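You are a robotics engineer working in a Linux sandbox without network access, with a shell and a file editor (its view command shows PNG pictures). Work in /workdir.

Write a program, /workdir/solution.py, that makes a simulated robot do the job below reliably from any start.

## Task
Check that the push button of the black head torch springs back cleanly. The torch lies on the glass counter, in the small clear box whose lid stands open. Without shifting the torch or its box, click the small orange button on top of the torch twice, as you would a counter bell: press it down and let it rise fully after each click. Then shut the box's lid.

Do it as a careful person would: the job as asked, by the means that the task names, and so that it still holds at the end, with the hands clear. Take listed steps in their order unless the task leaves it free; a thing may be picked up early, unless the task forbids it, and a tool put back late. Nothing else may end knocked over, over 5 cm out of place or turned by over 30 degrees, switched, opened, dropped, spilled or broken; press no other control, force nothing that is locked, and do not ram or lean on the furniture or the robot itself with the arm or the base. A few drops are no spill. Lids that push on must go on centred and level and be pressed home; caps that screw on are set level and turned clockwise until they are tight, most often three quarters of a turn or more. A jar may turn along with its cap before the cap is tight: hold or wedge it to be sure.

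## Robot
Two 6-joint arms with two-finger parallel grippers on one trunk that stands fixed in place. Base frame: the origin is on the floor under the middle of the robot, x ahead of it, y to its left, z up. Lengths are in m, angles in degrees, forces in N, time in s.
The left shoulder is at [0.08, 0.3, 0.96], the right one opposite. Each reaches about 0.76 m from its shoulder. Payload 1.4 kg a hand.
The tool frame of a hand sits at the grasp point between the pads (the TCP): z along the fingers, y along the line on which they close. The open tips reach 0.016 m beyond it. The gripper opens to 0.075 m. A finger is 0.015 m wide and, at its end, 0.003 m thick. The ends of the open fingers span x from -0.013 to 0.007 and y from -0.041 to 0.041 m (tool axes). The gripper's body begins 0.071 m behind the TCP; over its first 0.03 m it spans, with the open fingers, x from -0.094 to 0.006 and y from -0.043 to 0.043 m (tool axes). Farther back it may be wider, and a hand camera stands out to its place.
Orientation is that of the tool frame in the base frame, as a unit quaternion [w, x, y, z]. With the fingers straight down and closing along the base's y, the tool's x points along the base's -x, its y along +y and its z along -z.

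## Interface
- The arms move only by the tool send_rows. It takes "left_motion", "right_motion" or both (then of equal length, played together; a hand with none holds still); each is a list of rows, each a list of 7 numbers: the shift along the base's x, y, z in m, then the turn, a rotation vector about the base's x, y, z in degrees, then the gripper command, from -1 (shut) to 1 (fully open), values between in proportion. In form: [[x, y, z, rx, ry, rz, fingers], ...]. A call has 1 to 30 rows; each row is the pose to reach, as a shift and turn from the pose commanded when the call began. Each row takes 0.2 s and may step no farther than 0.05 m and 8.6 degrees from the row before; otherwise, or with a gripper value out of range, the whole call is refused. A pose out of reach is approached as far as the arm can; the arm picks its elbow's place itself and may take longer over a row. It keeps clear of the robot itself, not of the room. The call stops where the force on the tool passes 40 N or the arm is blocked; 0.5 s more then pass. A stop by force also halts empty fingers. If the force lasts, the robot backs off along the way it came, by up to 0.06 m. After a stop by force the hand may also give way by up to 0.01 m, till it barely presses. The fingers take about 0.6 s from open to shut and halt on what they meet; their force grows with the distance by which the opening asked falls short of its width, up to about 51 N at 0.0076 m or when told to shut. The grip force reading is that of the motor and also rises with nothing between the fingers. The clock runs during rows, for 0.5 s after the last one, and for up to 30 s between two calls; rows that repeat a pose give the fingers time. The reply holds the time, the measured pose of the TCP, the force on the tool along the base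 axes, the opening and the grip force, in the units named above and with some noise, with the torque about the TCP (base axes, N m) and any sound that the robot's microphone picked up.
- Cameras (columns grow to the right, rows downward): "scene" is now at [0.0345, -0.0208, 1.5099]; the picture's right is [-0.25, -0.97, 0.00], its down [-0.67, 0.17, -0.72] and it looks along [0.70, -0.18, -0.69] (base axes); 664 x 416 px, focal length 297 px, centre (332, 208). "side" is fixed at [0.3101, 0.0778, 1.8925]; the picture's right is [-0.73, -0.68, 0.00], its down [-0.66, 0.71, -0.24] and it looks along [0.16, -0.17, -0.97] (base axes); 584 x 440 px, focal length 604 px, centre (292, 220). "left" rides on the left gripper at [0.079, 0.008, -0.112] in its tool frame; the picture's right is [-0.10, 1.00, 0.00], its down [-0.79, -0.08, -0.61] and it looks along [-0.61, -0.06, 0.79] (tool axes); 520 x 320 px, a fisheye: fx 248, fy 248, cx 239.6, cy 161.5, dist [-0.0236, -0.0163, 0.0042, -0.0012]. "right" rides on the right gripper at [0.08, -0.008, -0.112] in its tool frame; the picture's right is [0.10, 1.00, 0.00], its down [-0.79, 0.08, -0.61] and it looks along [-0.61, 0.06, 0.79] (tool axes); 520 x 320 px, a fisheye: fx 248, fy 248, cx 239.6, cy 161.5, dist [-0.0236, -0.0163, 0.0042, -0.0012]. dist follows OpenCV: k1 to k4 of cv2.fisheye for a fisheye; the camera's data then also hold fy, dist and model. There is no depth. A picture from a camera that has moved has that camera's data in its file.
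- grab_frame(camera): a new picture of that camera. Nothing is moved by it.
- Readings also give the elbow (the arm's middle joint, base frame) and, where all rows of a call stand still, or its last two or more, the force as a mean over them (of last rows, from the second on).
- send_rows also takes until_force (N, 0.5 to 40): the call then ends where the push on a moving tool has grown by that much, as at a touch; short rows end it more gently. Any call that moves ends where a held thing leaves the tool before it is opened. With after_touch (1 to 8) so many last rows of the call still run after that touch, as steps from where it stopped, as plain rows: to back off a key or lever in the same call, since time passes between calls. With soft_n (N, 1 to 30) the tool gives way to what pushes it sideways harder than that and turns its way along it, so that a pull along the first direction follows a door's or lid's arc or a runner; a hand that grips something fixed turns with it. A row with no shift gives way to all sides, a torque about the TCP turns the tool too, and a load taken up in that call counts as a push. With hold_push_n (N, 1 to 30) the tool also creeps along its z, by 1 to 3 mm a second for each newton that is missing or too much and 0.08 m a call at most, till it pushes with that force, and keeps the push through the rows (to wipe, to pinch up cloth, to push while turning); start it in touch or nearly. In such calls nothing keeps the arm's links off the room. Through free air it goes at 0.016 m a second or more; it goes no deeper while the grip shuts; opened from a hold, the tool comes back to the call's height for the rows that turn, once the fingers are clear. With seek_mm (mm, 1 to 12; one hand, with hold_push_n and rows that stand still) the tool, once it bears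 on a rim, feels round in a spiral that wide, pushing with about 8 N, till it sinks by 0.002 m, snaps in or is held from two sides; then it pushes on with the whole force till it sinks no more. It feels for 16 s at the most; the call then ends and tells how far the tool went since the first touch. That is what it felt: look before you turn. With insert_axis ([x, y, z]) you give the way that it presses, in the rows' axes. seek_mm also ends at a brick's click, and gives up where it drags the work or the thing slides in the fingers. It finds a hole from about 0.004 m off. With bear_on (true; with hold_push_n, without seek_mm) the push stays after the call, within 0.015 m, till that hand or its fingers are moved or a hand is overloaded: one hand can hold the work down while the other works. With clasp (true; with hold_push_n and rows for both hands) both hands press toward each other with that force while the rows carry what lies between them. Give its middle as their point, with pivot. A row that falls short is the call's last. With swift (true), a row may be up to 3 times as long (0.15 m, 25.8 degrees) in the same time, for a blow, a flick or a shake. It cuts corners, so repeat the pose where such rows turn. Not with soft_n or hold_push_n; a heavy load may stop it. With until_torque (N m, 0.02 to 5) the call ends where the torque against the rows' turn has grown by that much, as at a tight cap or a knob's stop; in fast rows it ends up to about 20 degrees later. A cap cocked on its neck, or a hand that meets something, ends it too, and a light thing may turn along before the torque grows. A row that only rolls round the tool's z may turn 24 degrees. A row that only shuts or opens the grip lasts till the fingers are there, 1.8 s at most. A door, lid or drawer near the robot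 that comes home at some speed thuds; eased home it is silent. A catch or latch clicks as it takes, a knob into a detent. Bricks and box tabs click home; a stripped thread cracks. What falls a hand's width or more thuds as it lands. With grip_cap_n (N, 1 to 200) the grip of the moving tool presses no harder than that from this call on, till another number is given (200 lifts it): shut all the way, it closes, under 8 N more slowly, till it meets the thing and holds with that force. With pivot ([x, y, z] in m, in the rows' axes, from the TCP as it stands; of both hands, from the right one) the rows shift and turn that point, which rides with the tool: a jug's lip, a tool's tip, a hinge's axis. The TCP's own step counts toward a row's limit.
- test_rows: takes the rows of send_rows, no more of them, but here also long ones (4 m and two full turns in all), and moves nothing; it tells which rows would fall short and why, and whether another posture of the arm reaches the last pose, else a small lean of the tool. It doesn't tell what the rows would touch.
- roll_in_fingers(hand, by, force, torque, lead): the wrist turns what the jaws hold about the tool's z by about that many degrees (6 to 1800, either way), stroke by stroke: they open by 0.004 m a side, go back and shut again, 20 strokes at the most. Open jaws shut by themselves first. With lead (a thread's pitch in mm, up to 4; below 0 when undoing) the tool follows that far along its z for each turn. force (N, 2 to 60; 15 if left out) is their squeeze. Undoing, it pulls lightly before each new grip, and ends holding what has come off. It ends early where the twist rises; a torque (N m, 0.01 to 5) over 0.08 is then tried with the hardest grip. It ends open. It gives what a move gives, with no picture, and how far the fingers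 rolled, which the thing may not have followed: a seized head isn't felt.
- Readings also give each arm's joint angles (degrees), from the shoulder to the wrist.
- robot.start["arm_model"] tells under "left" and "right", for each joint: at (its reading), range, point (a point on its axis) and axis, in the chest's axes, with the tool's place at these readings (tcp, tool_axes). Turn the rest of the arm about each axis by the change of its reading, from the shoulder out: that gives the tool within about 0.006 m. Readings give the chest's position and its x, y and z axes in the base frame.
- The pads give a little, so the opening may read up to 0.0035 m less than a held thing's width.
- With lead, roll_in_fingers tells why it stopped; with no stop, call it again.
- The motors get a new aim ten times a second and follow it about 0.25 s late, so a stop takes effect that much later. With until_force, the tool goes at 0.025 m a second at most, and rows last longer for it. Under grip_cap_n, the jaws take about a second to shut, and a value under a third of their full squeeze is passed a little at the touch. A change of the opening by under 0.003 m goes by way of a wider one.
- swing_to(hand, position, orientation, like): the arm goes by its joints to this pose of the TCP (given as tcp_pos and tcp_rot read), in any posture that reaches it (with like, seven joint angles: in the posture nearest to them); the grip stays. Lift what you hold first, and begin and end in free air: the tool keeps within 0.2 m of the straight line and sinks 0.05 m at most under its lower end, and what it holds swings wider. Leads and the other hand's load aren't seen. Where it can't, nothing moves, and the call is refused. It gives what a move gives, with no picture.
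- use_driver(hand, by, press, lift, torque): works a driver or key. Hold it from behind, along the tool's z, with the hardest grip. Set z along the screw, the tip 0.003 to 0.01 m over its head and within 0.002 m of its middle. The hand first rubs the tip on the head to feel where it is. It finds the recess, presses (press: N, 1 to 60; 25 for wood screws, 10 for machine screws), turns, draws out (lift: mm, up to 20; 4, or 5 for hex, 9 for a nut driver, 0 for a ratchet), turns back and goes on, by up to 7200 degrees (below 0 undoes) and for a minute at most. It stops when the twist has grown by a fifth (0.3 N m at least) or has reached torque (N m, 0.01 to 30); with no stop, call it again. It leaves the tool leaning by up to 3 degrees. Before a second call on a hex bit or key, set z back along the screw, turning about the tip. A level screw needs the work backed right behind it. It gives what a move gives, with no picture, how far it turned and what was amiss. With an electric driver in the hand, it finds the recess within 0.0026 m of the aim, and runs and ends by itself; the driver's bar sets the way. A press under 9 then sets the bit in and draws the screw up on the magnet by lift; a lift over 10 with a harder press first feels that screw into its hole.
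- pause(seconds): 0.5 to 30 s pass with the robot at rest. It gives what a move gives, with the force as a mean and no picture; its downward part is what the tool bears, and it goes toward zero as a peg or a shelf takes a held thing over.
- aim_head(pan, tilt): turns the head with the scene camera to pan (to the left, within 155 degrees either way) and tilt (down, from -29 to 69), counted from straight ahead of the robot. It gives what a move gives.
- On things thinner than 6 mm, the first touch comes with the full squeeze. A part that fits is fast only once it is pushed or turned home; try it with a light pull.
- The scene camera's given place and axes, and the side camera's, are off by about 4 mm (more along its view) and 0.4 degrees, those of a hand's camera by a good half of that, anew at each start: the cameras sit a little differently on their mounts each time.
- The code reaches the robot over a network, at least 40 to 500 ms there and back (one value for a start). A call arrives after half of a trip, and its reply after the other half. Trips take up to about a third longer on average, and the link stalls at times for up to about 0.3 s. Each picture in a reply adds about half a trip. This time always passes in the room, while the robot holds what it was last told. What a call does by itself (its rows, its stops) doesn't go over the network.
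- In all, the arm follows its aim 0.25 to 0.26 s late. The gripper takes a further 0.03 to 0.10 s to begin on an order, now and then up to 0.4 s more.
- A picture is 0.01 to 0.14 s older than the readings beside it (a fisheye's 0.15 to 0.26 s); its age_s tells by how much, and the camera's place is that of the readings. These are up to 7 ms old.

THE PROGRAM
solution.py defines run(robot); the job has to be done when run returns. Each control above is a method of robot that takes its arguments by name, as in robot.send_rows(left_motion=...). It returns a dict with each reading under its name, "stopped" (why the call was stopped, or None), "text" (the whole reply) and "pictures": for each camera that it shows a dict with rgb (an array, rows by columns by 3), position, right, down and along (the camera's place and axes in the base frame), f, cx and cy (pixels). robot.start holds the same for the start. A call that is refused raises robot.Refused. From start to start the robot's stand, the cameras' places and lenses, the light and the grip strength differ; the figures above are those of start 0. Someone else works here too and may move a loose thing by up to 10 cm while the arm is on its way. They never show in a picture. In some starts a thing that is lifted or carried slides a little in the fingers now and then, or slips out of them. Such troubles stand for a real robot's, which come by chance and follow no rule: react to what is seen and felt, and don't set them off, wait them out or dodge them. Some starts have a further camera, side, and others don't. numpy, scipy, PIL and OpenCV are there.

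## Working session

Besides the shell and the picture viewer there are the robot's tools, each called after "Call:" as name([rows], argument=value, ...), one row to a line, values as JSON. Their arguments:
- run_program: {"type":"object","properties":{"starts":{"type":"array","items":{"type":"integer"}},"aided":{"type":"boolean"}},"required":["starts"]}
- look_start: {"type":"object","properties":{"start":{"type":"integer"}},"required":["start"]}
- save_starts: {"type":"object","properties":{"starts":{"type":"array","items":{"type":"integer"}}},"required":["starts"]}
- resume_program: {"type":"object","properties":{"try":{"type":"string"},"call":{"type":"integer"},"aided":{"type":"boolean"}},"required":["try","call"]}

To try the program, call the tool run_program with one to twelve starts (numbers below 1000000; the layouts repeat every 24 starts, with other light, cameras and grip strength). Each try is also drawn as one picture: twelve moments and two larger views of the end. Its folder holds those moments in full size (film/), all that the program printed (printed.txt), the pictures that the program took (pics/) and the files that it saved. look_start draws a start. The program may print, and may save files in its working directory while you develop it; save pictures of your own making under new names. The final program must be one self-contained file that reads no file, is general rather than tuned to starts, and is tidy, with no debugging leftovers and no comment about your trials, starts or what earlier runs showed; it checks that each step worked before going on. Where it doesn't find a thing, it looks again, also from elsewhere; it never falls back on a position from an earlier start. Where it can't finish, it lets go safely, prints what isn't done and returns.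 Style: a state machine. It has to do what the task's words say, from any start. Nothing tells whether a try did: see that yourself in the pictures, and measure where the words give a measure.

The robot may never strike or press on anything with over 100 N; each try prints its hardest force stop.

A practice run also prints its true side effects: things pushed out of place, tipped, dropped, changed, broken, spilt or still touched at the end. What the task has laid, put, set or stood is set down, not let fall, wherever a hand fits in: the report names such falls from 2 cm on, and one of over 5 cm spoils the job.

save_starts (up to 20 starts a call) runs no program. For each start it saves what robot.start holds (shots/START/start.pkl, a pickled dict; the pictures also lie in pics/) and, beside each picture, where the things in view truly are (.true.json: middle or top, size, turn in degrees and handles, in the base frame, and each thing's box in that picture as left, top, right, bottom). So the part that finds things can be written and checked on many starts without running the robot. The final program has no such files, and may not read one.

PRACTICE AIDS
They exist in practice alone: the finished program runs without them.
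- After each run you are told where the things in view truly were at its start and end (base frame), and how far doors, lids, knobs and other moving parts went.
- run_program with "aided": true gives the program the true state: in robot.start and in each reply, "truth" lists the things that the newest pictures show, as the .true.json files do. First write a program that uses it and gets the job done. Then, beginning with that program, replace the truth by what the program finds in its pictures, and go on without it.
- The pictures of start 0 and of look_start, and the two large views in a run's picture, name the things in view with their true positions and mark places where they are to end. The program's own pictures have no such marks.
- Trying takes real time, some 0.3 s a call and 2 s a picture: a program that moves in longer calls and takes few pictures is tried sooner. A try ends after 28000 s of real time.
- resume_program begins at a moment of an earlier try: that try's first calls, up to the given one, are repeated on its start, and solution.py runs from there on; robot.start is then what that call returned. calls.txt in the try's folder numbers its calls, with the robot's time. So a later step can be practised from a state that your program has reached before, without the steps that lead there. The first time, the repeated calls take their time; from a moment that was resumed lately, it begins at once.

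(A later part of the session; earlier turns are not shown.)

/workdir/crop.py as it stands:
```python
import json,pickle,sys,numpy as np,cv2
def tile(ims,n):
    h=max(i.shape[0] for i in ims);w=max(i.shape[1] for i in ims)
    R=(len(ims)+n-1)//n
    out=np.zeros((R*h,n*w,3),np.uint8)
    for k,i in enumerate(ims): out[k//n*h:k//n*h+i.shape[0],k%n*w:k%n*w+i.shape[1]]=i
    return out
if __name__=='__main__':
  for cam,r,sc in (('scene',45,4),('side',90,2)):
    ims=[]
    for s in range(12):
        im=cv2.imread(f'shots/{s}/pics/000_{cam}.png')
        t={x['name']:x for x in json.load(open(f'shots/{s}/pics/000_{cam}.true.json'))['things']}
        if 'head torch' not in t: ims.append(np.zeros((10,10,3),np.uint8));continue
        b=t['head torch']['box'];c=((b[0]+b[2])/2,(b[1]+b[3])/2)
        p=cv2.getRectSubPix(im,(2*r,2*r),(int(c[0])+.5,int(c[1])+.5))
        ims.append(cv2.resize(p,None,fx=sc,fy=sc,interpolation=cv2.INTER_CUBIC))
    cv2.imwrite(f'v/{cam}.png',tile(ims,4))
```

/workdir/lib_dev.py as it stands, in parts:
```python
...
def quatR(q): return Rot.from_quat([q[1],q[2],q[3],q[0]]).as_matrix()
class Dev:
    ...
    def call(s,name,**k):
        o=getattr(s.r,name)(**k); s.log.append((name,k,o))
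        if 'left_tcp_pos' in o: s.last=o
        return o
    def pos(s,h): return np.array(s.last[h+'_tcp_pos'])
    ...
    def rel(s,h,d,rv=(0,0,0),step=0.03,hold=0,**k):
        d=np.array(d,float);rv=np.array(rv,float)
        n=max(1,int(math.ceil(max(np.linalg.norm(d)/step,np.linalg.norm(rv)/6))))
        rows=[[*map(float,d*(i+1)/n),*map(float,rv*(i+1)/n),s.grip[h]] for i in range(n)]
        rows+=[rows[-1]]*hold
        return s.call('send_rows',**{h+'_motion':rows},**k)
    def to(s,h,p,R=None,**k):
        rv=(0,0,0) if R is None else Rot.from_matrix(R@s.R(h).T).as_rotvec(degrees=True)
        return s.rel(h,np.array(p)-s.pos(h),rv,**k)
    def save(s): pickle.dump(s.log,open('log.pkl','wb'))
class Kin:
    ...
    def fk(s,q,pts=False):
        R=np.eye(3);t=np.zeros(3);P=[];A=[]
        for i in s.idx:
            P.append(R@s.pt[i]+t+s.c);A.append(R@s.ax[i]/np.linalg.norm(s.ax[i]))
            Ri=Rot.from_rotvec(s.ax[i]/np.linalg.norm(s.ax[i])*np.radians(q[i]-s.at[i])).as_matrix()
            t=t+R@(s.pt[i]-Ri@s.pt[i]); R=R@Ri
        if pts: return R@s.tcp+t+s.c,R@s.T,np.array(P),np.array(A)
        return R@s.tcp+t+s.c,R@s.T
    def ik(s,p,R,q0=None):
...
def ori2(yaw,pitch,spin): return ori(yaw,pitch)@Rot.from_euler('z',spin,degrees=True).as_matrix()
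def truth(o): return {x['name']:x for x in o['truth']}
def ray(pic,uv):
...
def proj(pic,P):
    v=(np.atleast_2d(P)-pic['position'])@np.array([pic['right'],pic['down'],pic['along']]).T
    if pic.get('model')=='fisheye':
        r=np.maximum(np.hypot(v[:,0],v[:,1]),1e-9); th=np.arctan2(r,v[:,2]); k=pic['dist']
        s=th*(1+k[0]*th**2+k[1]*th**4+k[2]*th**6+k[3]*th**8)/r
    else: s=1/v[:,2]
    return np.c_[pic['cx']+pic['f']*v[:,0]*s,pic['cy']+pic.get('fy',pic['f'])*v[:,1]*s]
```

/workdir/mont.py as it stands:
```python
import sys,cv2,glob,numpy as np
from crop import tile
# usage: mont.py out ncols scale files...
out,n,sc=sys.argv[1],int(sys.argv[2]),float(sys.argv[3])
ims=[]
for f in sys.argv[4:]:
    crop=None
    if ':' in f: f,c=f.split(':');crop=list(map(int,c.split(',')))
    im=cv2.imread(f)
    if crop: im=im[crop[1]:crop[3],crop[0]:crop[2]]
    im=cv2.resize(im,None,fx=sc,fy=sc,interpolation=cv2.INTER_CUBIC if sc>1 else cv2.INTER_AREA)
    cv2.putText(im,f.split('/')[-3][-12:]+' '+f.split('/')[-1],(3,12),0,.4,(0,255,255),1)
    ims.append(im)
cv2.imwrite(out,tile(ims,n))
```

```bash
cd /workdir; cat > exp4.py <<'E'
def run(robot):
    d=Dev(robot)
    t=truth(robot.start)
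    c=np.array(t['head torch']['centre']); b=np.array([c[0]-0.006,c[1],0.941])
    def snap(*cams):
        for cam in cams: d.call('grab_frame',camera=cam)
    def tcp(h,p,R,tag='',n=1):
        for i in range(n): d.to(h,np.array(p),R,hold=1)
    for h in ('left','right'):
        d.grip[h]=-1
        d.rel(h,[0,0,1.02-d.pos(h)[2]])
    tcp('left',[.38,.2,1.07],ori2(-20,45,0))
    tcp('right',[.38,-.2,1.1],ori2(20,45,0))
    tcp('right',[.53,-.06,1.12],ori2(40,50,0))
    p=d.call('grab_frame',camera='right')['pictures']['right']
    L=p['position']+ray(p,[350,110])[0]*.1
    print(L)
    tcp('left',L+[-.02,.05,0],ori2(-25,55,0));snap('right')
    tcp('left',L,ori2(-25,55,0));snap('right','left')
    tcp('left',L+[0,-.015,0],ori2(-25,55,0));snap('right')
    tcp('left',L+[-.02,.02,0],ori2(-25,55,0))
    tcp('left',L+[-.02,.02,0],ori2(-25,55,90));snap('right')
    tcp('left',[.38,.2,1.07],ori2(-20,45,0))
    tcp('right',[.35,-.3,1.1],ori2(0,45,0))
    h='left'
    P=np.array([.54,.09,.9])
    az=np.degrees(np.arctan2(P[1]-.3,P[0]-.06))
    R=ori2(az,30,-90)
    tcp(h,[.42,.15,1.05],R)
    tcp(h,P+[0,0,.05],R,n=2)
    def sh(tag):
        o=d.last; print(tag,d.pos(h),o[h+'_contact_force'],o[h+'_moment'],o[h+'_joint angles'],o['stopped'] or '')
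    sh('s')
    for i in range(14): d.rel(h,[0,0,-.004],hold=2); sh('dn%d'%i)
    for i in range(10): d.rel(h,[0,0,.004],hold=2); sh('up%d'%i)
    d.save()
E
cat lib_dev.py exp4.py > solution.py
```

```text
(no output)
```

Call:
run_program(starts=[0], aided=true)

```text
start 0: the program ran to its end; ended at 65 s after 45 calls; force stops 0; side effects: none; picture: runs/007_start0/film.png
truly, at the start (base frame, m): torch box lid middle [0.545, -0.099, 0.993], turned to 105.0 degrees (shut 0.0, open 105.0); head torch middle [0.544, -0.03, 0.923], turned -90.0 degrees; clear torch box middle [0.545, -0.03, 0.923], turned -90.0 degrees; silver middle frame middle [0.646, 0.162, 0.903], turned -2.0 degrees; phone battery middle [0.692, -0.221, 0.907], turned -36.0 degrees; white foam sheet middle [0.685, -0.245, 0.766], turned -90.0 degrees; opened phone middle [0.699, -0.211, 0.908], turned -36.0 degrees; red work mat top [0.713, -0.323, 0.903], turned -90.0 degrees; grey back cover middle [0.651, -0.013, 0.901], turned -179.0 degrees; plum 6.5 inch screen guard middle [0.7, -0.414, 0.9], turned -77.0 degrees; white foam sheet middle [0.712, 0.21, 0.766], turned -90.0 degrees
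truly, at the end (base frame, m): torch button middle [0.538, -0.03, 0.939], slid to -0.0 (shut 0.0, open 0.002); torch box lid middle [0.545, -0.099, 0.993], turned to 105.0 degrees (shut 0.0, open 105.0); head torch middle [0.544, -0.03, 0.923], turned -90.0 degrees; clear torch box middle [0.545, -0.03, 0.923], turned -90.0 degrees; silver middle frame middle [0.646, 0.162, 0.903], turned -2.0 degrees; grey back cover middle [0.651, -0.013, 0.901], turned -179.0 degrees; red peel tab middle [0.757, 0.122, 0.909], turned -161.0 degrees; tweezers leg middle [0.767, -0.009, 0.904], turned to 3.0 degrees (shut 0.0, open 3.0); black phone middle [0.779, 0.146, 0.904], turned -99.0 degrees; straight tweezers middle [0.764, -0.009, 0.901], turned -99.0 degrees; white foam sheet middle [0.712, 0.21, 0.766], turned -90.0 degrees; grey parts pack middle [0.763, 0.063, 0.771], turned -87.0 degrees; grey phone middle [0.83, 0.052, 0.905], turned -98.0 degrees; gold-edged phone case middle [0.765, 0.276, 0.905], turned -25.0 degrees; swivel cap middle [0.794, -0.106, 0.906], turned to 0.0 degrees (shut 0.0, open 360.0); opened phone middle [0.699, -0.211, 0.908], turned -36.0 degrees
truly, parts that move: torch box lid turns from 0 (shut) to 105 (open) degrees: 105 at the start, 105 to 105 on the way, 105 at the end; tweezers leg turns from 0 (shut) to 3 (open) degrees: 3 at the start, 3 to 3 on the way, 3 at the end; swivel cap turns from 0 (shut) to 360 (open) degrees: 0 at the start, 0 to 0 on the way, 0 at the end; torch button slides from 0 (shut) to 2 (open) mm: -0 at the start, -0 to -0 on the way, -0 at the end; power button slides from 0 (shut) to 1 (open) mm: -0 at the start, -0 to -0 on the way, -0 at the end
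, 39.4, 87.5, 85.5] 
dn1 [0.5426 0.0864 0.9485] [-0.3, 1.0, 0.6] [-0.01, 0.1, -0.08] [18.3, 31.1, 0.0, 79.7, 38.5, 87.5, 85.5] 
dn2 [0.5417 0.0865 0.9435] [0.7, 0.9, 1.9] [0.02, 0.07, -0.07] [18.3, 31.1, 0.0, 80.7, 37.7, 87.5, 85.5] 
dn3 [0.5415 0.0864 0.9408] [0.0, 0.4, 0.6] [0.03, 0.04, -0.12] [18.3, 31.2, 0.0, 81.3, 36.9, 87.5, 85.5] 
dn4 [0.5418 0.0863 0.9371] [0.4, 0.9, 1.5] [-0.01, 0.06, -0.1] [18.4, 31.3, 0.0, 82.0, 36.0, 87.5, 85.5] 
dn5 [0.5415 0.0863 0.9321] [-0.2, 0.4, 1.2] [0.02, 0.06, -0.09] [18.4, 31.6, 0.0, 82.6, 35.2, 87.5, 85.5] 
dn6 [0.5418 0.086  0.9284] [0.2, 0.7, 1.1] [0.01, 0.07, -0.1] [18.4, 31.8, 0.0, 83.2, 34.3, 87.5, 85.5] 
dn7 [0.5417 0.0858 0.9232] [-0.6, 1.1, 1.5] [-0.03, 0.06, -0.07] [18.4, 32.0, 0.0, 84.1, 33.3, 87.5, 85.5] 
dn8 [0.5419 0.0857 0.9194] [0.3, 0.9, 1.8] [0.01, 0.05, -0.07] [18.4, 32.2, 0.0, 84.6, 32.6, 87.5, 85.5] 
dn9 [0.5428 0.0855 0.9153] [1.1, 0.4, 2.8] [0.04, 0.05, -0.07] [18.4, 32.6, 0.0, 84.9, 31.8, 87.5, 85.6] 
dn10 [0.5421 0.0855 0.9112] [-0.6, 0.4, 1.6] [-0.02, 0.07, -0.08] [18.4, 32.8, 0.0, 85.7, 31.0, 87.5, 85.6] 
dn11 [0.5421 0.0853 0.9069] [0.6, 0.8, 2.2] [0.0, 0.06, -0.01] [18.5, 33.0, 0.0, 86.3, 30.0, 87.5, 85.6] 
dn12 [0.5431 0.085  0.9065] [-0.9, 2.0, 3.5] [0.01, 0.11, -0.03] [18.5, 33.1, 0.0, 86.4, 29.7, 87.5, 85.6] 
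dn13 [0.5447 0.0843 0.906 ] [0.7, 0.2, 4.6] [0.04, 0.09, -0.01] [18.5, 33.1, 0.0, 86.7, 28.8, 87.5, 85.6] 
up0 [0.5448 0.0844 0.9061] [-2.4, 1.2, 2.2] [0.02, -0.03, -0.04] [18.5, 33.2, 0.0, 86.6, 28.8, 87.5, 85.6] 
up1 [0.5448 0.0844 0.9062] [-4.2, 0.5, 0.5] [-0.05, -0.08, -0.08] [18.5, 33.2, 0.0, 86.6, 28.9, 87.5, 85.6] 
up2 [0.5432 0.0848 0.9068] [-5.0, 1.5, -1.7] [-0.05, -0.08, -0.05] [18.5, 33.2, 0.0, 86.2, 29.8, 87.5, 85.6] 
up3 [0.5415 0.0851 0.9071] [-1.7, 1.7, -2.0] [-0.06, -0.07, -0.07] [18.5, 33.1, 0.0, 85.9, 30.7, 87.6, 85.7] 
up4 [0.5411 0.0855 0.909 ] [-1.4, 1.1, -1.2] [-0.01, -0.08, -0.07] [18.5, 33.1, 0.0, 85.2, 31.7, 87.5, 85.7] 
up5 [0.5405 0.0851 0.9104] [-1.6, 1.2, -1.7] [-0.01, -0.04, -0.06] [18.5, 33.1, 0.0, 84.9, 32.3, 87.6, 85.7] 
up6 [0.54   0.0857 0.9117] [0.1, 0.3, -1.4] [-0.05, -0.05, -0.04] [18.5, 33.1, 0.0, 84.4, 33.2, 87.6, 85.7] 
up7 [0.5403 0.0857 0.915 ] [-0.4, 0.4, -1.6] [-0.04, -0.04, -0.02] [18.5, 33.1, 0.0, 83.6, 34.0, 87.6, 85.7] 
up8 [0.5408 0.0857 0.9189] [-0.1, 0.4, -1.2] [-0.03, -0.04, 0.0] [18.5, 33.0, 0.0, 82.8, 35.0, 87.6, 85.7] 
up9 [0.5403 0.0856 0.9219] [0.6, -0.4, -2.4] [0.0, -0.05, -0.04] [18.5, 32.8, 0.0, 82.5, 35.5, 87.6, 85.7]
```

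```bash
cd /workdir; R=$(ls -d runs/*|tail -1); python3 mont.py v/a.png 2 2.6 $(for f in $(ls $R/pics/0*_right.png | tail -n 4); do echo $f:240,30,500,230; done)
```

```text
(no output)
```

View /workdir/v/a.png

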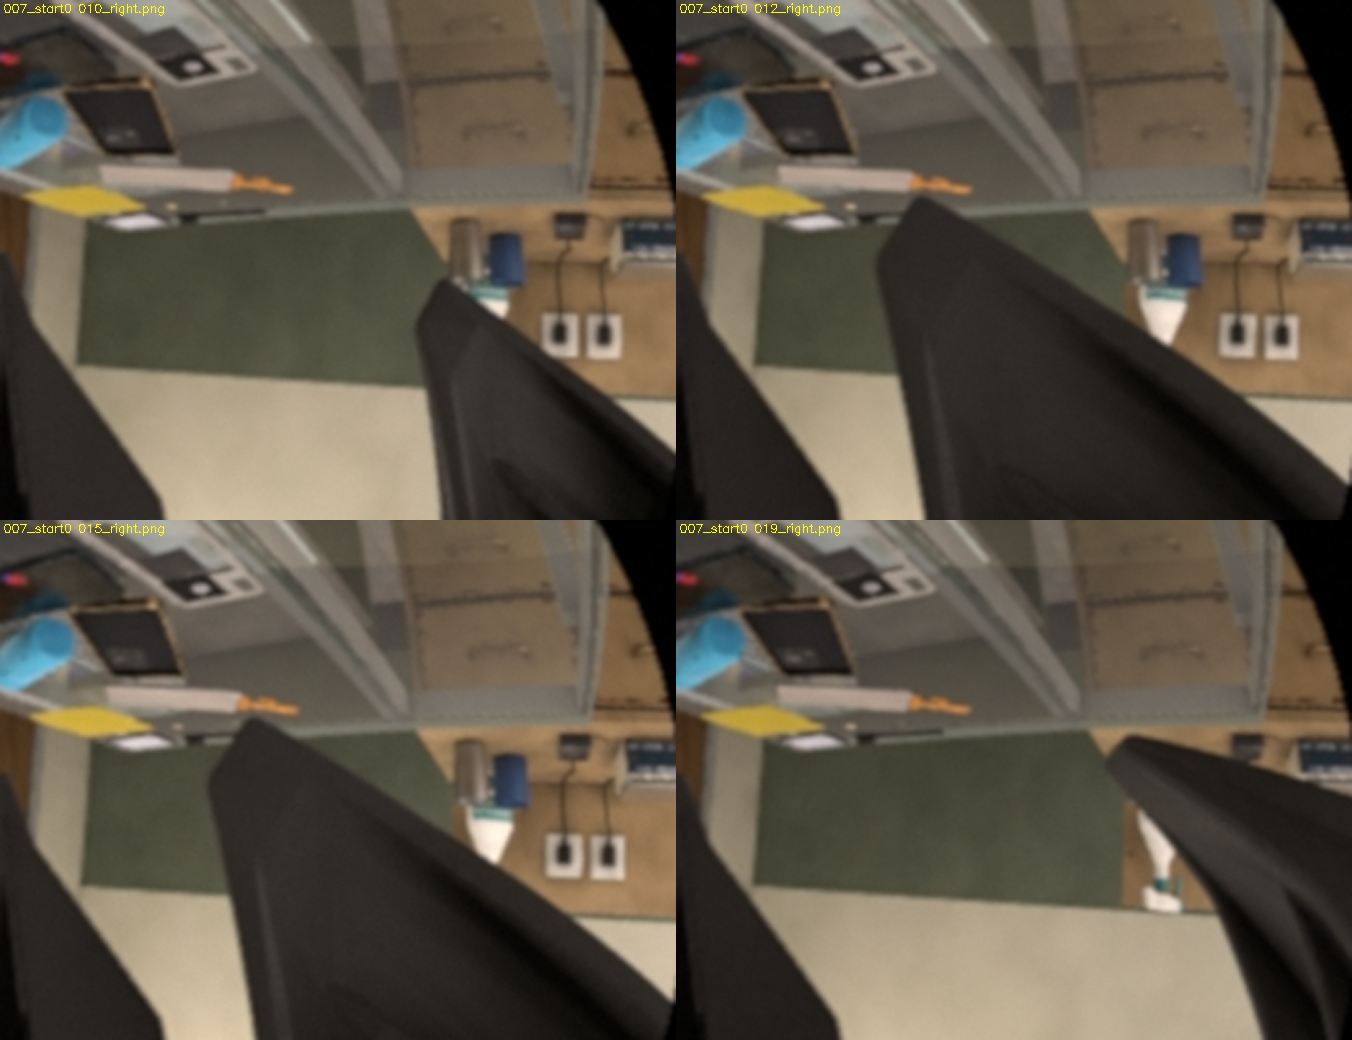

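```bash
cd /workdir; cat > ident.py <<'E'
from lib_dev import *
import sys
def series(run,h):
    log=pickle.load(open(run+'/log.pkl','rb'))
    st=log[0][2]; k=Kin(st,h)
    p=np.array(st[h+'_tcp_pos']);R=quatR(st[h+'_tcp_rot']); out=[]
    for n,a,o in log[1:]:
        if n=='send_rows' and h+'_motion' in a:
            r=a[h+'_motion'][-1]; p=p+r[:3]; R=Rot.from_rotvec(r[3:6],degrees=True).as_matrix()@R
            q=np.array(o[h+'_joint angles']); qc,e=k.ik(p,R,q)
            _,_,P,A=k.fk(q,True); tp=np.array(o[h+'_tcp_pos'])
            tau=np.cross(A,tp-P)@o[h+'_contact_force']+A@o[h+'_moment']
            out.append((q[k.idx],qc[k.idx],tau,p-tp,np.array(o[h+'_contact_force'])))
    return [np.array(x) for x in zip(*out)]
if __name__=='__main__':
    q,qc,tau,dp,F=series('runs/007_start0','left')
    for i in range(len(q)): print(i,np.round(qc[i]-q[i],2),np.round(tau[i],2),np.round(dp[i]*1000,1))
    for j in range(6):
        x=np.radians(qc[-25:,j]-q[-25:,j]); print(j,np.polyfit(x,-tau[-25:,j],1), np.corrcoef(x,tau[-25:,j])[0,1])
E
python3 ident.py
```

```text
0 [ 0.28 -0.13  0.03  0.41  0.06  0.07] [-0.15  0.49  1.65  0.89  0.1  -0.04] [-1.4 -0.9  0.8]
1 [ 0.04 -0.49  0.44 -0.56  0.08 -0.38] [-0.18 -0.04 -0.29 -0.21  0.04 -0.03] [-0.1  0.4  1.3]
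2 [ 0.53  0.36  0.08 -0.28  0.86  0.52] [-0.41  0.57  2.21  1.84  0.16 -0.17] [-0.7 -3.2 -2. ]
3 [0.49 0.23 0.38 0.21 0.78 0.51] [-0.87  1.5   2.56  2.03  0.21 -0.18] [-2.1 -1.6 -4.6]
4 [ 1.26  2.58 -2.96  1.17  0.44  0.7 ] [-1.76  1.13  3.54  3.39  0.59 -0.27] [ -3.3 -13.6  -7.3]
5 [ 1.05  0.23 -0.53 -0.13  0.5   0.4 ] [ 0.14 -1.13 -1.99 -1.46 -0.02  0.06] [-4.9 -7.9  2.4]
6 [ 1.12  0.92 -1.5   0.01  1.41  0.04] [ 0.41 -0.25 -1.2  -0.92 -0.24 -0.14] [-2.7 -8.2  4.6]
7 [ 1.91 -0.25  0.38  0.45  1.22  1.87] [ 0.17 -0.04 -0.76 -0.69 -0.03 -0.02] [-5.9 -7.6 -2.2]
8 [ 1.15  0.5   0.21  0.08 -0.01  1.48] [ 0.   -0.48 -0.6  -0.26 -0.    0.02] [-2.1 -7.6 -4.2]
9 [ 1.69  0.86 -0.42 -0.82  0.94  1.54] [ 0.28  0.51  1.59  1.25 -0.09 -0.29] [  0.2 -13.3  -3.1]
10 [ 1.4   0.52  0.24 -1.11  0.73  1.31] [ 0.07  0.28  1.21  0.99 -0.06 -0.2 ] [ -0.6 -11.4  -4. ]
11 [ 1.3   0.74  0.76 -1.16  0.63  1.21] [-0.3  -1.02 -0.86 -0.32 -0.03  0.05] [-2.5 -9.8 -8.7]
12 [ 1.3   0.88  0.67 -1.11  0.63  1.21] [-0.34 -0.2   0.01  0.14  0.02 -0.06] [-2.4 -9.7 -9.6]
13 [ 1.3   1.02  0.36 -1.14  0.63  1.21] [-0.51 -0.89 -0.72 -0.23  0.06 -0.  ] [-1.5 -9.8 -8.6]
14 [ 1.3   1.08  0.43 -1.17  0.63  1.21] [-0.07 -0.25 -0.14  0.   -0.01 -0.1 ] [-1.3 -9.7 -9.9]
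15 [ 1.2   1.16  0.39 -1.1   0.63  1.21] [-0.42 -0.71 -0.52 -0.14  0.02 -0.04] [ -1.6  -9.6 -10.2]
16 [ 1.2   1.04  0.42 -1.12  0.63  1.21] [-0.06 -0.53 -0.3  -0.01 -0.05 -0.06] [-1.3 -9.6 -9.2]
17 [ 1.2   1.04  0.44 -1.04  0.63  1.21] [-0.28 -0.48 -0.32 -0.05  0.01 -0.06] [-1.6 -9.3 -9.5]
18 [ 1.2   1.05  0.14 -0.85  0.63  1.21] [-0.33 -0.68 -0.26  0.06 -0.03 -0.04] [-1.5 -9.1 -8.3]
19 [ 1.2   1.07  0.22 -0.95  0.63  1.21] [-0.43 -0.86 -0.61 -0.16  0.04 -0.02] [-1.7 -9.  -8.5]
20 [ 1.2   0.9   0.49 -0.95  0.63  1.11] [-0.36 -1.4  -1.2  -0.46  0.    0.03] [-2.6 -8.8 -8.4]
21 [ 1.2   0.95  0.24 -0.95  0.63  1.11] [ 0.02 -0.71 -0.33  0.01 -0.13 -0.04] [-1.9 -8.8 -8.3]
22 [ 1.1   1.    0.18 -0.74  0.63  1.11] [-0.5  -1.07 -0.83 -0.27  0.05  0.06] [-1.9 -8.6 -8. ]
23 [ 1.1   1.17  0.6  -1.22  0.63  1.11] [-0.74 -1.59 -0.75 -0.    0.04  0.01] [ -2.9  -8.3 -11.6]
24 [ 1.1   1.45  0.8  -1.11  0.63  1.11] [-0.24 -2.27 -1.74 -0.58 -0.11  0.12] [ -4.5  -7.6 -15.1]
25 [ 1.1   1.07  0.4  -0.32  0.63  1.11] [-0.02 -1.   -0.09  0.26 -0.1  -0.1 ] [ -4.6  -7.7 -11.2]
26 [ 1.1   0.8  -0.12  0.36  0.63  1.11] [ 0.74 -0.12  0.86  0.7  -0.33 -0.2 ] [-4.6 -7.7 -7.3]
27 [ 1.1   0.55 -0.26  0.25  0.63  1.11] [ 0.4   1.05  1.95  1.19 -0.13 -0.27] [-3.  -8.1 -3.9]
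28 [ 1.1   0.4  -0.51  0.15  0.53  1.01] [-0.38  1.04  1.23  0.6   0.14 -0.18] [-1.3 -8.4 -0.2]
29 [ 1.1   0.17 -0.38 -0.05  0.63  1.01] [-0.16  0.61  0.81  0.41  0.09 -0.16] [-0.9 -8.8  1.9]
30 [ 1.1  -0.05 -0.66  0.15  0.53  1.01] [-0.17  0.91  1.08  0.55  0.1  -0.17] [-0.3 -8.4  4.5]
31 [ 1.1  -0.26 -0.76  0.06  0.53  1.01] [-0.13  0.64  0.44  0.1   0.07 -0.05] [ 0.2 -9.   7.2]
32 [ 1.1  -0.46 -0.58  0.08  0.53  1.01] [-0.09  0.78  0.66  0.24  0.07 -0.06] [-0.1 -9.   7.9]
33 [ 1.1  -0.54 -0.41 -0.1   0.53  1.01] [-0.17  0.57  0.44  0.14  0.09 -0.03] [-0.6 -9.   8. ]
34 [ 1.1  -0.52 -0.77  0.23  0.53  1.01] [ 0.1   1.13  0.64  0.08  0.09 -0.07] [-0.1 -8.9  9. ]
0 [28.6657 -0.4097] -0.1460378693013771
1 [74.1496 -0.571 ] -0.8205952436585872
2 [75.526  -0.1494] -0.7401651289374448
3 [-24.6079  -0.3845] 0.5951221039184689
4 [60.8283 -0.6405] -0.5196285896196189
5 [-7.6456  0.2162] 0.1310423574999249
```

```bash
cd /workdir; cat > plan5.py <<'E'
from lib_dev import *
st=pickle.load(open('shots/9/start.pkl','rb'))
k=Kin(st,'left'); b=np.array([.488,.07,.941])
for yaw,pitch,spin,off in [(-28,30,-90,(0,0,.03)),(-28,30,-45,(0,0,.03)),(-28,35,0,(0,0,.03)),(-60,35,0,(0,0,.03)),(-85,35,0,(0,0,.03)),(-85,50,0,(0,0.0,.03)),(-40,30,50,(0,0,.03)),(-28,30,90,(0,0.01,.03)),(-40,30,100,(0,0.02,.03)),(0,35,-30,(0,0,.03)),(0,45,0,(0,0,.03)),(-28,25,-105,(0,0,.03))]:
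    R=ori2(yaw,pitch,spin); p=b+off-R[:,2]*.016
    q,e=k.ik(p,R); print(yaw,pitch,spin,q.round(),round(e,4),p+R@[.079,.008,-.112]-b)
E
python3 plan5.py
cat > exp5.py <<'E'
def run(robot):
    d=Dev(robot)
    t=truth(robot.start)
    c=np.array(t['head torch']['centre']); b=np.array([c[0]-0.006,c[1],0.941])
    def snap(*cams):
        for cam in cams: d.call('grab_frame',camera=cam)
    h='left'; d.grip[h]=-1
    if d.pos(h)[2]<1: d.rel(h,[0,0,1.02-d.pos(h)[2]])
    d.to(h,[.38,.2,1.07],ori2(-20,40,0),hold=1);snap(h)
    for yaw,pitch,spin,off in [(-28,35,0,(-.03,.03,.07)),(-28,30,-90,(-.03,.02,.06)),(-28,25,-105,(0,0,.025)),(-28,30,-90,(0,0,.03)),(-28,30,-45,(0,0,.03)),(0,35,-30,(0,0,.03)),(0,45,0,(0,0,.03)),(-28,35,0,(0,0,.03)),(-60,35,0,(0,0,.03)),(-85,35,0,(0,0,.03)),(-85,50,0,(0,0.0,.03)),(-85,35,0,(0,0.03,.05)),(-40,30,50,(0,0.03,.05)),(-28,30,90,(0,0.035,.05))]:
        R=ori2(yaw,pitch,spin); p=b+off-R[:,2]*.016
        d.to(h,p,R,hold=1); snap(h)
    d.save()
E
cat lib_dev.py exp5.py > solution.py
```

```text
-28 30 -90 [22. 20.  0. 88. 43. 87. 85.] 0.0 [-0.0997 -0.0365  0.1369]
-28 30 -45 [24. 26.  0. 76. 49. 88. 42.] 0.0 [-0.1271  0.0107  0.1101]
-28 35 0 [28. 23.  0. 80. 42. 90.  0.] 0.0 [-0.1182  0.0719  0.0895]
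-60 35 0 [ 23.  27.   0.  73.  50.  70. -31.] 0.0 [-0.0621  0.1236  0.0895]
-85 35 0 [ 21.  38.   0.  55.  70.  59. -59.] 0.0 [-0.0041  0.1383  0.0895]
-85 50 0 [ 16.  30.   0.  73.  54.  44. -59.] 0.0 [-0.005   0.149   0.0518]
-40 30 50 [ 31.  24.   0.  79.  48.  85. -58.] 0.0 [-0.0364  0.1163  0.1185]
-28 30 90 [ 33.  18.   0.  89.  42.  93. -85.] 0.0 [-0.0133  0.1065  0.1449]
-40 30 100 [  29.   14.    0.   96.   41.   85. -110.] 0.0 [0.0144 0.1077 0.1516]
0 35 -30 [ 30.  22.   0.  81.  45. 107.  56.] 0.0 [-0.1327 -0.0326  0.0933]
0 45 0 [ 35.  19.   0.  90.  32. 114.  26.] 0.0 [-0.1464  0.008   0.0646]
-28 25 -105 [ 22.  22.   0.  84.  50.  88. 100.] 0.0 [-0.0744 -0.0492  0.1514]
```

Call:
run_program(starts=[9,13], aided=true)

```text
start 9: the program ran to its end; ended at 33 s after 30 calls; force stops 0; side effects: none; picture: runs/008_start9/film.png
truly, at the start (base frame, m): torch box lid middle [0.495, 0.001, 0.993], turned to 105.0 degrees (shut 0.0, open 105.0); head torch middle [0.494, 0.07, 0.923], turned -90.0 degrees; clear torch box middle [0.495, 0.07, 0.923], turned -90.0 degrees; silver middle frame middle [0.596, 0.262, 0.903], turned -2.0 degrees; grey back cover middle [0.601, 0.087, 0.901], turned -179.0 degrees; red peel tab middle [0.707, 0.222, 0.909], turned -161.0 degrees; gold-edged phone case middle [0.715, 0.376, 0.905], turned -25.0 degrees; white foam sheet middle [0.662, 0.31, 0.766], turned -90.0 degrees; old screen middle [0.661, -0.415, 0.901], turned -91.0 degrees; black phone middle [0.729, 0.246, 0.904], turned -99.0 degrees
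truly, at the end (base frame, m): torch button middle [0.488, 0.07, 0.939], slid to -0.0 (shut 0.0, open 0.002); torch box lid middle [0.495, 0.001, 0.993], turned to 105.0 degrees (shut 0.0, open 105.0); head torch middle [0.494, 0.07, 0.923], turned -90.0 degrees; clear torch box middle [0.495, 0.07, 0.923], turned -90.0 degrees; grey back cover middle [0.601, 0.087, 0.901], turned -179.0 degrees; silver middle frame middle [0.596, 0.262, 0.903], turned -2.0 degrees; tweezers leg middle [0.717, 0.091, 0.904], turned to 3.0 degrees (shut 0.0, open 3.0); red peel tab middle [0.707, 0.222, 0.909], turned -161.0 degrees; straight tweezers middle [0.714, 0.091, 0.901], turned -99.0 degrees; opened phone middle [0.649, -0.111, 0.908], turned -36.0 degrees; power button middle [0.74, 0.207, 0.904], slid to -0.0 (shut 0.0, open 0.001); phone battery middle [0.642, -0.121, 0.907], turned -36.0 degrees; black phone middle [0.729, 0.246, 0.904], turned -99.0 degrees; swivel cap middle [0.744, -0.006, 0.906], turned to 0.0 degrees (shut 0.0, open 360.0); grey phone middle [0.78, 0.152, 0.905], turned -98.0 degrees; red work mat top [0.663, -0.223, 0.903], turned -90.0 degrees
truly, parts that move: torch box lid turns from 0 (shut) to 105 (open) degrees: 105 at the start, 105 to 105 on the way, 105 at the end; tweezers leg turns from 0 (shut) to 3 (open) degrees: 3 at the start, 3 to 3 on the way, 3 at the end; swivel cap turns from 0 (shut) to 360 (open) degrees: 0 at the start, 0 to 0 on the way, 0 at the end; torch button slides from 0 (shut) to 2 (open) mm: -0 at the start, -0 to -0 on the way, -0 at the end; power button slides from 0 (shut) to 1 (open) mm: -0 at the start, -0 to -0 on the way, -0 at the end

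start 13: the program ran to its end; ended at 31 s after 30 calls; force stops 0; side effects: none; picture: runs/008_start13/film.png
truly, at the start (base frame, m): torch box lid middle [0.495, -0.049, 0.993], turned to 105.0 degrees (shut 0.0, open 105.0); silver middle frame middle [0.596, 0.212, 0.903], turned -2.0 degrees; head torch middle [0.494, 0.02, 0.923], turned -90.0 degrees; clear torch box middle [0.495, 0.02, 0.923], turned -90.0 degrees; grey back cover middle [0.601, 0.037, 0.901], turned -179.0 degrees; gold-edged phone case middle [0.715, 0.326, 0.905], turned -25.0 degrees; red peel tab middle [0.707, 0.172, 0.909], turned -161.0 degrees; old screen middle [0.661, -0.465, 0.901], turned -91.0 degrees; plum 6.5 inch screen guard middle [0.65, -0.364, 0.9], turned -77.0 degrees; white foam sheet middle [0.662, 0.26, 0.766], turned -90.0 degrees
truly, at the end (base frame, m): torch button middle [0.488, 0.02, 0.939], slid to -0.0 (shut 0.0, open 0.002); torch box lid middle [0.495, -0.049, 0.993], turned to 105.0 degrees (shut 0.0, open 105.0); head torch middle [0.494, 0.02, 0.923], turned -90.0 degrees; clear torch box middle [0.495, 0.02, 0.923], turned -90.0 degrees; grey back cover middle [0.601, 0.037, 0.901], turned -179.0 degrees; silver middle frame middle [0.596, 0.212, 0.903], turned -2.0 degrees; tweezers leg middle [0.717, 0.041, 0.904], turned to 3.0 degrees (shut 0.0, open 3.0); red peel tab middle [0.707, 0.172, 0.909], turned -161.0 degrees; straight tweezers middle [0.714, 0.041, 0.901], turned -99.0 degrees; opened phone middle [0.649, -0.161, 0.908], turned -36.0 degrees; phone battery middle [0.642, -0.171, 0.907], turned -36.0 degrees; power button middle [0.74, 0.157, 0.904], slid to -0.0 (shut 0.0, open 0.001); black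 phone middle [0.729, 0.196, 0.904], turned -99.0 degrees; swivel cap middle [0.744, -0.056, 0.906], turned to 0.0 degrees (shut 0.0, open 360.0); grey phone middle [0.78, 0.102, 0.905], turned -98.0 degrees; red work mat top [0.663, -0.273, 0.903], turned -90.0 degrees
truly, parts that move: torch box lid turns from 0 (shut) to 105 (open) degrees: 105 at the start, 105 to 105 on the way, 105 at the end; tweezers leg turns from 0 (shut) to 3 (open) degrees: 3 at the start, 3 to 3 on the way, 3 at the end; swivel cap turns from 0 (shut) to 360 (open) degrees: 0 at the start, 0 to 0 on the way, 0 at the end; torch button slides from 0 (shut) to 2 (open) mm: -0 at the start, -0 to -0 on the way, -0 at the end; power button slides from 0 (shut) to 1 (open) mm: -0 at the start, -0 to -0 on the way, -0 at the end
```

```bash
cd /workdir; R=$(ls -d runs/*start9|tail -1); python3 mont.py v/a.png 4 2 $(for f in $(ls $R/pics/0*_left.png | tail -n 14); do echo $f:155,30,335,170; done)
```

```text
(no output)
```

View /workdir/v/a.png

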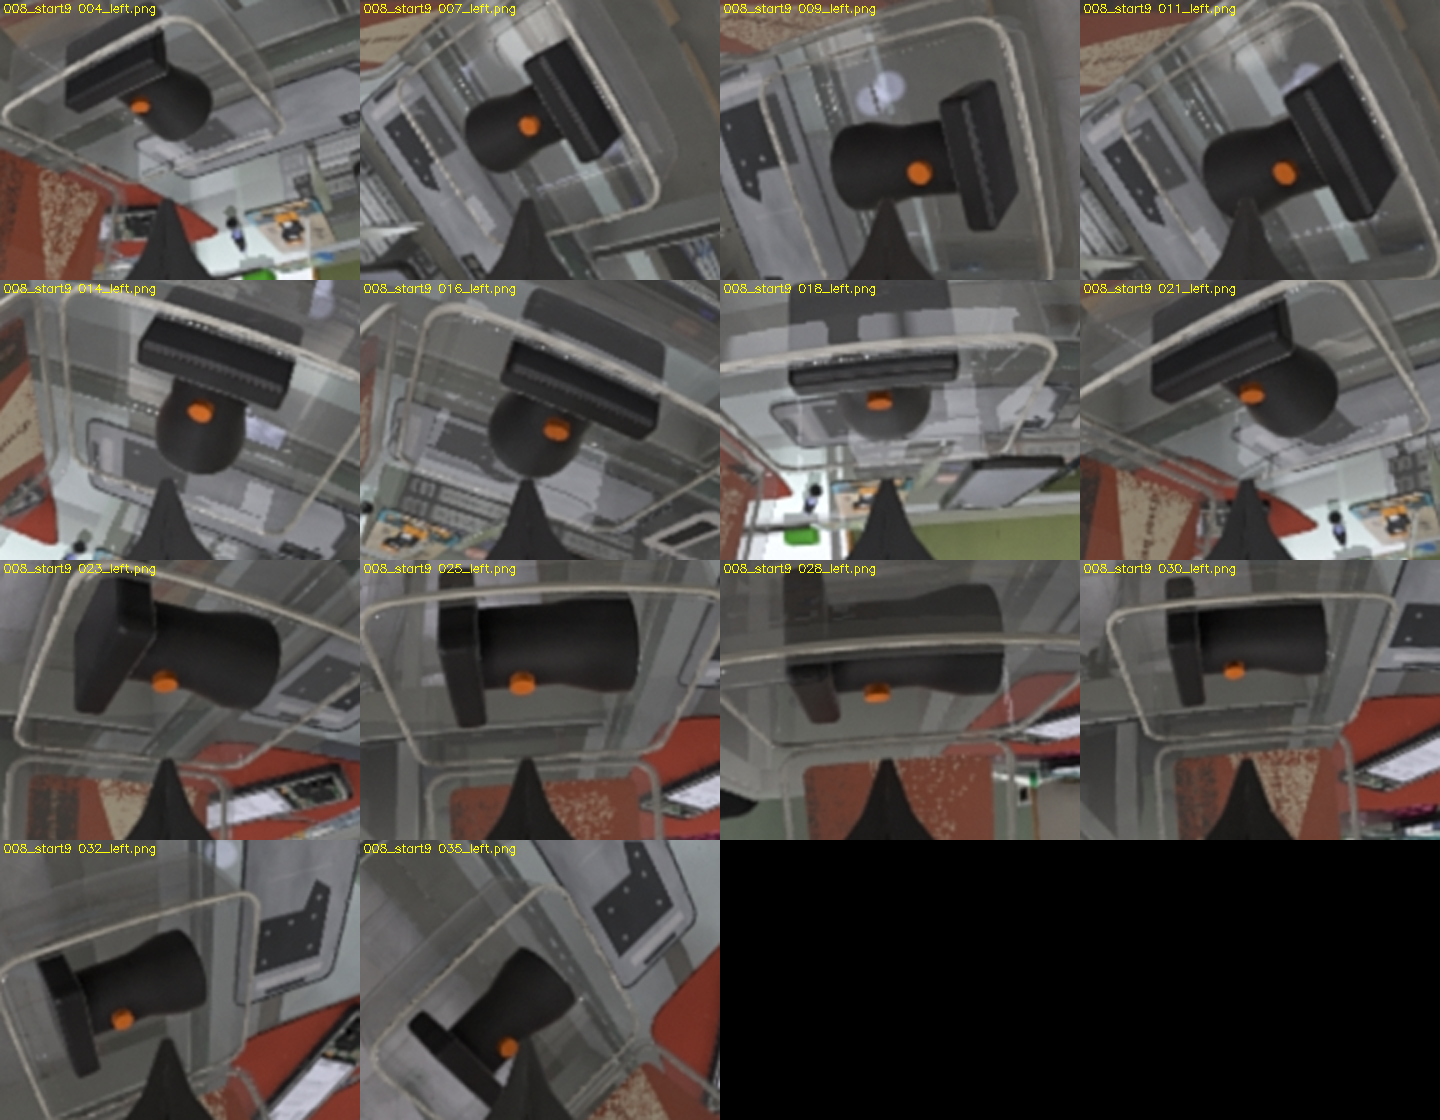

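```bash
cd /workdir; cat > fit.py <<'E'
from lib_dev import *
from scipy.ndimage import map_coordinates, gaussian_filter
from scipy.optimize import least_squares
import glob,json
SH=dict(xp0=-.0255,xp1=-.0150,wy=.025,hz=.019,rb=.002,za=-.019,r1=.015,x1=.008,x2=.026,r2=.018,x3=.0375,rbt=.004,hb=.003,r3=.018)
def pieces(S):
    a=np.linspace(0,2*np.pi,48,endpoint=False)
    ring=lambda x,r:np.c_[np.full_like(a,x),r*np.cos(a),S['za']+r*np.sin(a)]
    dirs=np.array([(i,j,k) for i in(-1,-.4,.4,1) for j in(-1,-.4,.4,1) for k in(-1,-.4,.4,1)]);dirs/=np.linalg.norm(dirs,axis=1)[:,None]
    c=np.array([(S['xp0']+S['xp1'])/2,0,S['za']]);hs=np.array([(S['xp1']-S['xp0'])/2,S['wy'],S['hz']])-S['rb']
    plate=c+np.sign(dirs)*hs+dirs*S['rb']
    bt=np.vstack([np.c_[S['rbt']*np.cos(a),S['rbt']*np.sin(a),0*a+z] for z in(0,-S['hb'])])
    return [plate,np.vstack([ring(S['xp1'],S['r1']),ring(S['x1'],S['r1'])]),np.vstack([ring(S['x1'],S['r1']),ring(S['x2'],S['r2']),ring(S['x3'],S['r3'])]),bt]
def outline(pic,pcs,R,t,step=2.):
    uv=[proj(pic,p@R.T+t).astype(np.float32) for p in pcs]
    hull=[cv2.convexHull(u,returnPoints=False).ravel() for u in uv]
    out=[]
    for i,(u,h) in enumerate(zip(uv,hull)):
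        a,b=h,np.roll(h,-1); L=np.linalg.norm(u[b]-u[a],axis=1); cs=np.r_[0,np.cumsum(L)]
        s=np.arange(step/2,cs[-1],step if i<3 else 1.); k=np.searchsorted(cs,s)-1; w=(s-cs[k])/L[k]
        q=u[a[k]]*(1-w[:,None])+u[b[k]]*w[:,None]; e=(u[b[k]]-u[a[k]])/L[k,None]; n=np.c_[e[:,1],-e[:,0]]
        n*=np.sign(((q-u[h].mean(0))*n).sum(1))[:,None]
        for j in range(len(s)):
            if i<3 and any(cv2.pointPolygonTest(uv[m][hull[m]],(float(q[j,0]),float(q[j,1])),True)>-1.5 for m in range(4) if m!=i): continue
            if i==3 and (a[k[j]]>=48 and b[k[j]]>=48): continue
            out.append((i,a[k[j]],b[k[j]],w[j],*q[j],*n[j]))
    return np.array(out)
def pts3(pcs,o):
    allp=np.vstack(pcs);off=np.r_[0,np.cumsum([len(p) for p in pcs])][o[:,0].astype(int)]
    return allp[off+o[:,1].astype(int)]*(1-o[:,3:4])+allp[off+o[:,2].astype(int)]*o[:,3:4]
def chans(rgb):
    f=rgb.astype(np.float32)
    return gaussian_filter(f.mean(2),.6),gaussian_filter(f[...,2]-f[...,0],.6)
def edges(img,q,n,rng):
    s=np.arange(-rng-1,rng+1.01,.25)
    P=q[:,None]+s[None,:,None]*n[:,None]; tng=np.c_[-n[:,1],n[:,0]]
    v=sum(map_coordinates(img,[(P+k*tng[:,None])[...,1],(P+k*tng[:,None])[...,0]],order=1,mode='nearest') for k in(-.7,0,.7))/3
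    g=(v[:,8:]-v[:,:-8])/2; s=s[4:-4]
    i=np.argmax(g*np.exp(-.5*(s/rng)**2),1); r=np.arange(len(q))
    pk=g[r,i]; w=np.clip(g-.6*pk[:,None],0,None)*(np.abs(s[None]-s[i][:,None])<1.3)
    d=(w*s).sum(1)/np.maximum(w.sum(1),1e-9)
    return d,pk*((i>0)&(i<len(s)-1))
def fingermask(q):
    return (q[:,1]>121)&(np.abs(q[:,0]-237)<10+.55*(q[:,1]-121))
def measure(pic,ch,pcs,R,t,rng):
    o=outline(pic,pcs,R,t); q,n=o[:,4:6],o[:,6:8]; bt=o[:,0]==3
    d=np.zeros(len(o));pk=d.copy()
    d[~bt],pk[~bt]=edges(ch[0],q[~bt],n[~bt],rng); d[bt],pk[bt]=edges(ch[1],q[bt],n[bt],min(rng,3))
    w=np.clip((pk-3)/8,0,1)*~(fingermask(q)&(pic.get('model')=='fisheye'))*(q[:,1]>3)
    return o,q+d[:,None]*n,n,w
def fit(pic,S,R0,t0,sig=5.):
    ch=chans(pic['rgb']);pcs=pieces(S);x=np.zeros(6)
    pose=lambda x:(Rot.from_rotvec(x[:3],degrees=True).as_matrix()@R0,t0+x[3:]*1e-3)
    for rng in (6,4,3,2,2):
        o,m,n,w=measure(pic,ch,pcs,*pose(x),rng); P=pts3(pcs,o)
        def res(x):
            R,t=pose(x); r=((proj(pic,P@R.T+t)-m)*n).sum(1); c=rng/5
            return np.r_[w*np.sign(r)*c*np.sqrt(np.log1p((r/c)**2)),x[:3]/sig*.5]
        x=least_squares(res,x,method='lm').x
    R,t=pose(x); r=((proj(pic,P@R.T+t)-m)*n).sum(1)
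    return R,t,(o,m,n,w,r)
def blob(pic,near,rad=45):
    f=pic['rgb'].astype(np.float32);o=f[...,0]-f[...,2]; o=o*(f[...,1]>f[...,2]+.15*o)*(f[...,0]>1.4*f[...,1])
    yy,xx=np.mgrid[:o.shape[0],:o.shape[1]];o=gaussian_filter(o,1.5)*(np.hypot(xx-near[0],yy-near[1])<rad)
    y,x=np.unravel_index(o.argmax(),o.shape);w=np.clip(o-.5*o.max(),0,None)*(np.hypot(xx-x,yy-y)<10)
    return np.array([(w*xx).sum(),(w*yy).sum()])/w.sum()
TILT=Rot.from_euler('y',1.2,degrees=True).as_matrix()
def draw(pic,info,t,sc=4,r=60):
    o,m,n,w,res=info; c=np.round(proj(pic,t)[0]).astype(int)
    im=cv2.resize(cv2.getRectSubPix(np.ascontiguousarray(pic['rgb'][...,::-1]),(2*r+1,2*r+1),(float(c[0]),float(c[1]))),None,fx=sc,fy=sc,interpolation=cv2.INTER_CUBIC)
    f=lambda p:tuple(np.round((p-c+r+.5)*sc-.5).astype(int))
    for a,b,k,e in zip(m,n,w,res):
        cv2.circle(im,f(a+b*e),1,(0,255,0) if k>.3 and abs(e)<.6 else (0,0,255),-1)
    return im
def handpics(run,h='left'):
    log=pickle.load(open(run+'/log.pkl','rb'));t=truth(log[0][2])['head torch']['centre'];b=np.array([t[0]-.006,t[1],.941]);out=[]
    for n,a,o in log:
        if h+'_tcp_pos' in o: last=o
        if n=='grab_frame' and a['camera']==h: out.append((o['pictures'][h],b,last))
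    return out
if __name__=='__main__':
    from crop import tile
    D=[]
    for run in ('runs/004_start0','runs/006_start0','runs/008_start9','runs/008_start13'):
        for pic,b,last in handpics(run):
            v=b-pic['position']
            if np.linalg.norm(v)>.24 or -v[2]/np.linalg.norm(v)<.45: continue
            t0=pic['position']+ray(pic,blob(pic,proj(pic,b)[0]))[0]*np.linalg.norm(v)
            D.append([pic,TILT,t0,b])
    S=dict(SH); keys=[k for k in S if k not in('wy','hb')]
    for it in range(3):
        I=[]
        for d in D:
            R,t,info=fit(d[0],S,TILT if it==0 else d[1],d[2],sig=5 if it==0 else 20); d[1],d[2]=R,t; I.append(info)
        def res(x):
            S2=dict(S);S2.update({k:S[k]+v*1e-3 for k,v in zip(keys,x)});pcs=pieces(S2);out=[x[:len(keys)]*.3]
            for i,(d,(o,m,n,w,_)) in enumerate(zip(D,I)):
                y=x[len(keys)+1+6*i:][:6];R=Rot.from_rotvec(y[:3],degrees=True).as_matrix()@d[1]
                r=((proj(d[0],pts3(pcs,o)@R.T+d[2]+y[3:]*1e-3)-m)*n).sum(1)
                out.append(w*np.sign(r)*.4*np.sqrt(np.log1p((r/.4)**2)));out.append(y*.05)
            return np.concatenate(out)
        x=least_squares(res,np.zeros(len(keys)+1+6*len(D)),max_nfev=8).x
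        S.update({k:S[k]+v*1e-3 for k,v in zip(keys,x)});print({k:round(float(v)*1000,2) for k,v in S.items()})
    ims=[]
    for d in D:
        R,t,info=fit(d[0],S,d[1],d[2],20); ims.append(draw(d[0],info,t,3,55))
        print(np.round(Rot.from_matrix(R@TILT.T).as_rotvec(degrees=True),1),np.round((t-d[3])*1000,1),'inl %.2f'%np.mean((abs(info[4])<.6)&(info[3]>.3)),'rms %.2f'%np.median(abs(info[4])))
    cv2.imwrite('v/a.png',tile(ims[:20],5)); json.dump(S,open('shape.json','w'))
E
time python3 fit.py
```

```text
{'xp0': -25.15, 'xp1': -13.19, 'wy': 25.0, 'hz': 18.85, 'rb': 3.61, 'za': -18.22, 'r1': 14.47, 'x1': 13.61, 'x2': 29.67, 'r2': 18.41, 'x3': 37.72, 'rbt': 3.84, 'hb': 3.0, 'r3': 18.33}
{'xp0': -25.0, 'xp1': -12.97, 'wy': 25.0, 'hz': 18.86, 'rb': 3.65, 'za': -18.08, 'r1': 14.47, 'x1': 13.36, 'x2': 29.36, 'r2': 18.52, 'x3': 37.89, 'rbt': 3.84, 'hb': 3.0, 'r3': 18.3}
{'xp0': -24.97, 'xp1': -12.92, 'wy': 25.0, 'hz': 18.86, 'rb': 3.68, 'za': -18.06, 'r1': 14.46, 'x1': 13.31, 'x2': 29.32, 'r2': 18.53, 'x3': 37.87, 'rbt': 3.84, 'hb': 3.0, 'r3': 18.29}
[ 0.4  4.4 -1.3] [ -3.6   5.3 -14.1] inl 0.94 rms 0.09
[-0.5  4.4 -1.1] [ -1.5   2.8 -10.3] inl 0.95 rms 0.09
[-3.5  0.3 -1.1] [  8.5   5.1 -18.5] inl 0.58 rms 0.47
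[-0.6  4.7 -1. ] [ 1.9  3.3 -7.4] inl 0.78 rms 0.13
[-0.4  4.4 -1.1] [ 3.2  3.4 -7.4] inl 0.69 rms 0.08
[-0.2  1.1 -0. ] [-1.1 -0.  -2.6] inl 0.94 rms 0.11
[-3.  -3.   0.3] [  9.1   3.  -11.2] inl 0.61 rms 0.36
[-0.5  0.8  0. ] [ 0.5 -0.6 -0.6] inl 0.91 rms 0.09
[-0.5  0.8 -0.1] [ 1.  -0.3 -0.8] inl 0.84 rms 0.10
[-0.3  0.9  0. ] [-0.7 -1.1 -0.6] inl 0.93 rms 0.09
[-0.2  0.6  0.1] [0.  0.1 0.2] inl 0.88 rms 0.10
[-0.1  1.2  0.2] [-0.2  1.7 -0.8] inl 0.93 rms 0.09
[-0.4  1.3  0.1] [-0.9  2.3 -0.8] inl 0.94 rms 0.10
[0.1 1.2 0. ] [-1.4  2.3 -0.6] inl 0.96 rms 0.09
[ 0.1  1.3 -0. ] [-3.3  0.3 -1.2] inl 0.89 rms 0.13
[-0.4 -1.   1.9] [-1.3  0.5 -2.2] inl 0.76 rms 0.18
[0.3 0.4 0.4] [-0.6  1.8 -1.8] inl 0.65 rms 0.07
[ 1.7  0.9 -1.8] [ 2.1  6.7 -3.7] inl 0.94 rms 0.09
[-0.3 -2.6 -1.8] [  8.    6.6 -13.2] inl 0.59 rms 0.42
[ 1.7  1.1 -2.1] [ 1.   2.3 -2.6] inl 0.91 rms 0.08
[ 1.7  1.  -2. ] [ 1.4  3.6 -3.3] inl 0.88 rms 0.11
[ 2.   1.  -1.9] [ 0.9  4.4 -1.9] inl 0.90 rms 0.08
[ 2.4  1.1 -1.7] [ 1.3  4.9 -0.5] inl 0.89 rms 0.13
[ 2.2  0.8 -1.4] [ 3.7  7.2 -1.3] inl 0.93 rms 0.10
[ 1.5  0.6 -1.8] [ 4.5  5.7 -1.2] inl 0.94 rms 0.10
[ 1.3  0.  -1.4] [ 4.4  4.3 -0.6] inl 0.95 rms 0.12
[ 0.5  0.6 -2. ] [ 1.3  2.6 -1.6] inl 0.86 rms 0.11
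[ 2.   0.8 -1.8] [ 2.5  4.5 -1.1] inl 0.93 rms 0.09
[ 2.3  0.5 -1.8] [ 2.4  4.4 -2. ] inl 0.66 rms 0.09
real	0m31.725s
user	0m36.315s
sys	0m0.436s
```

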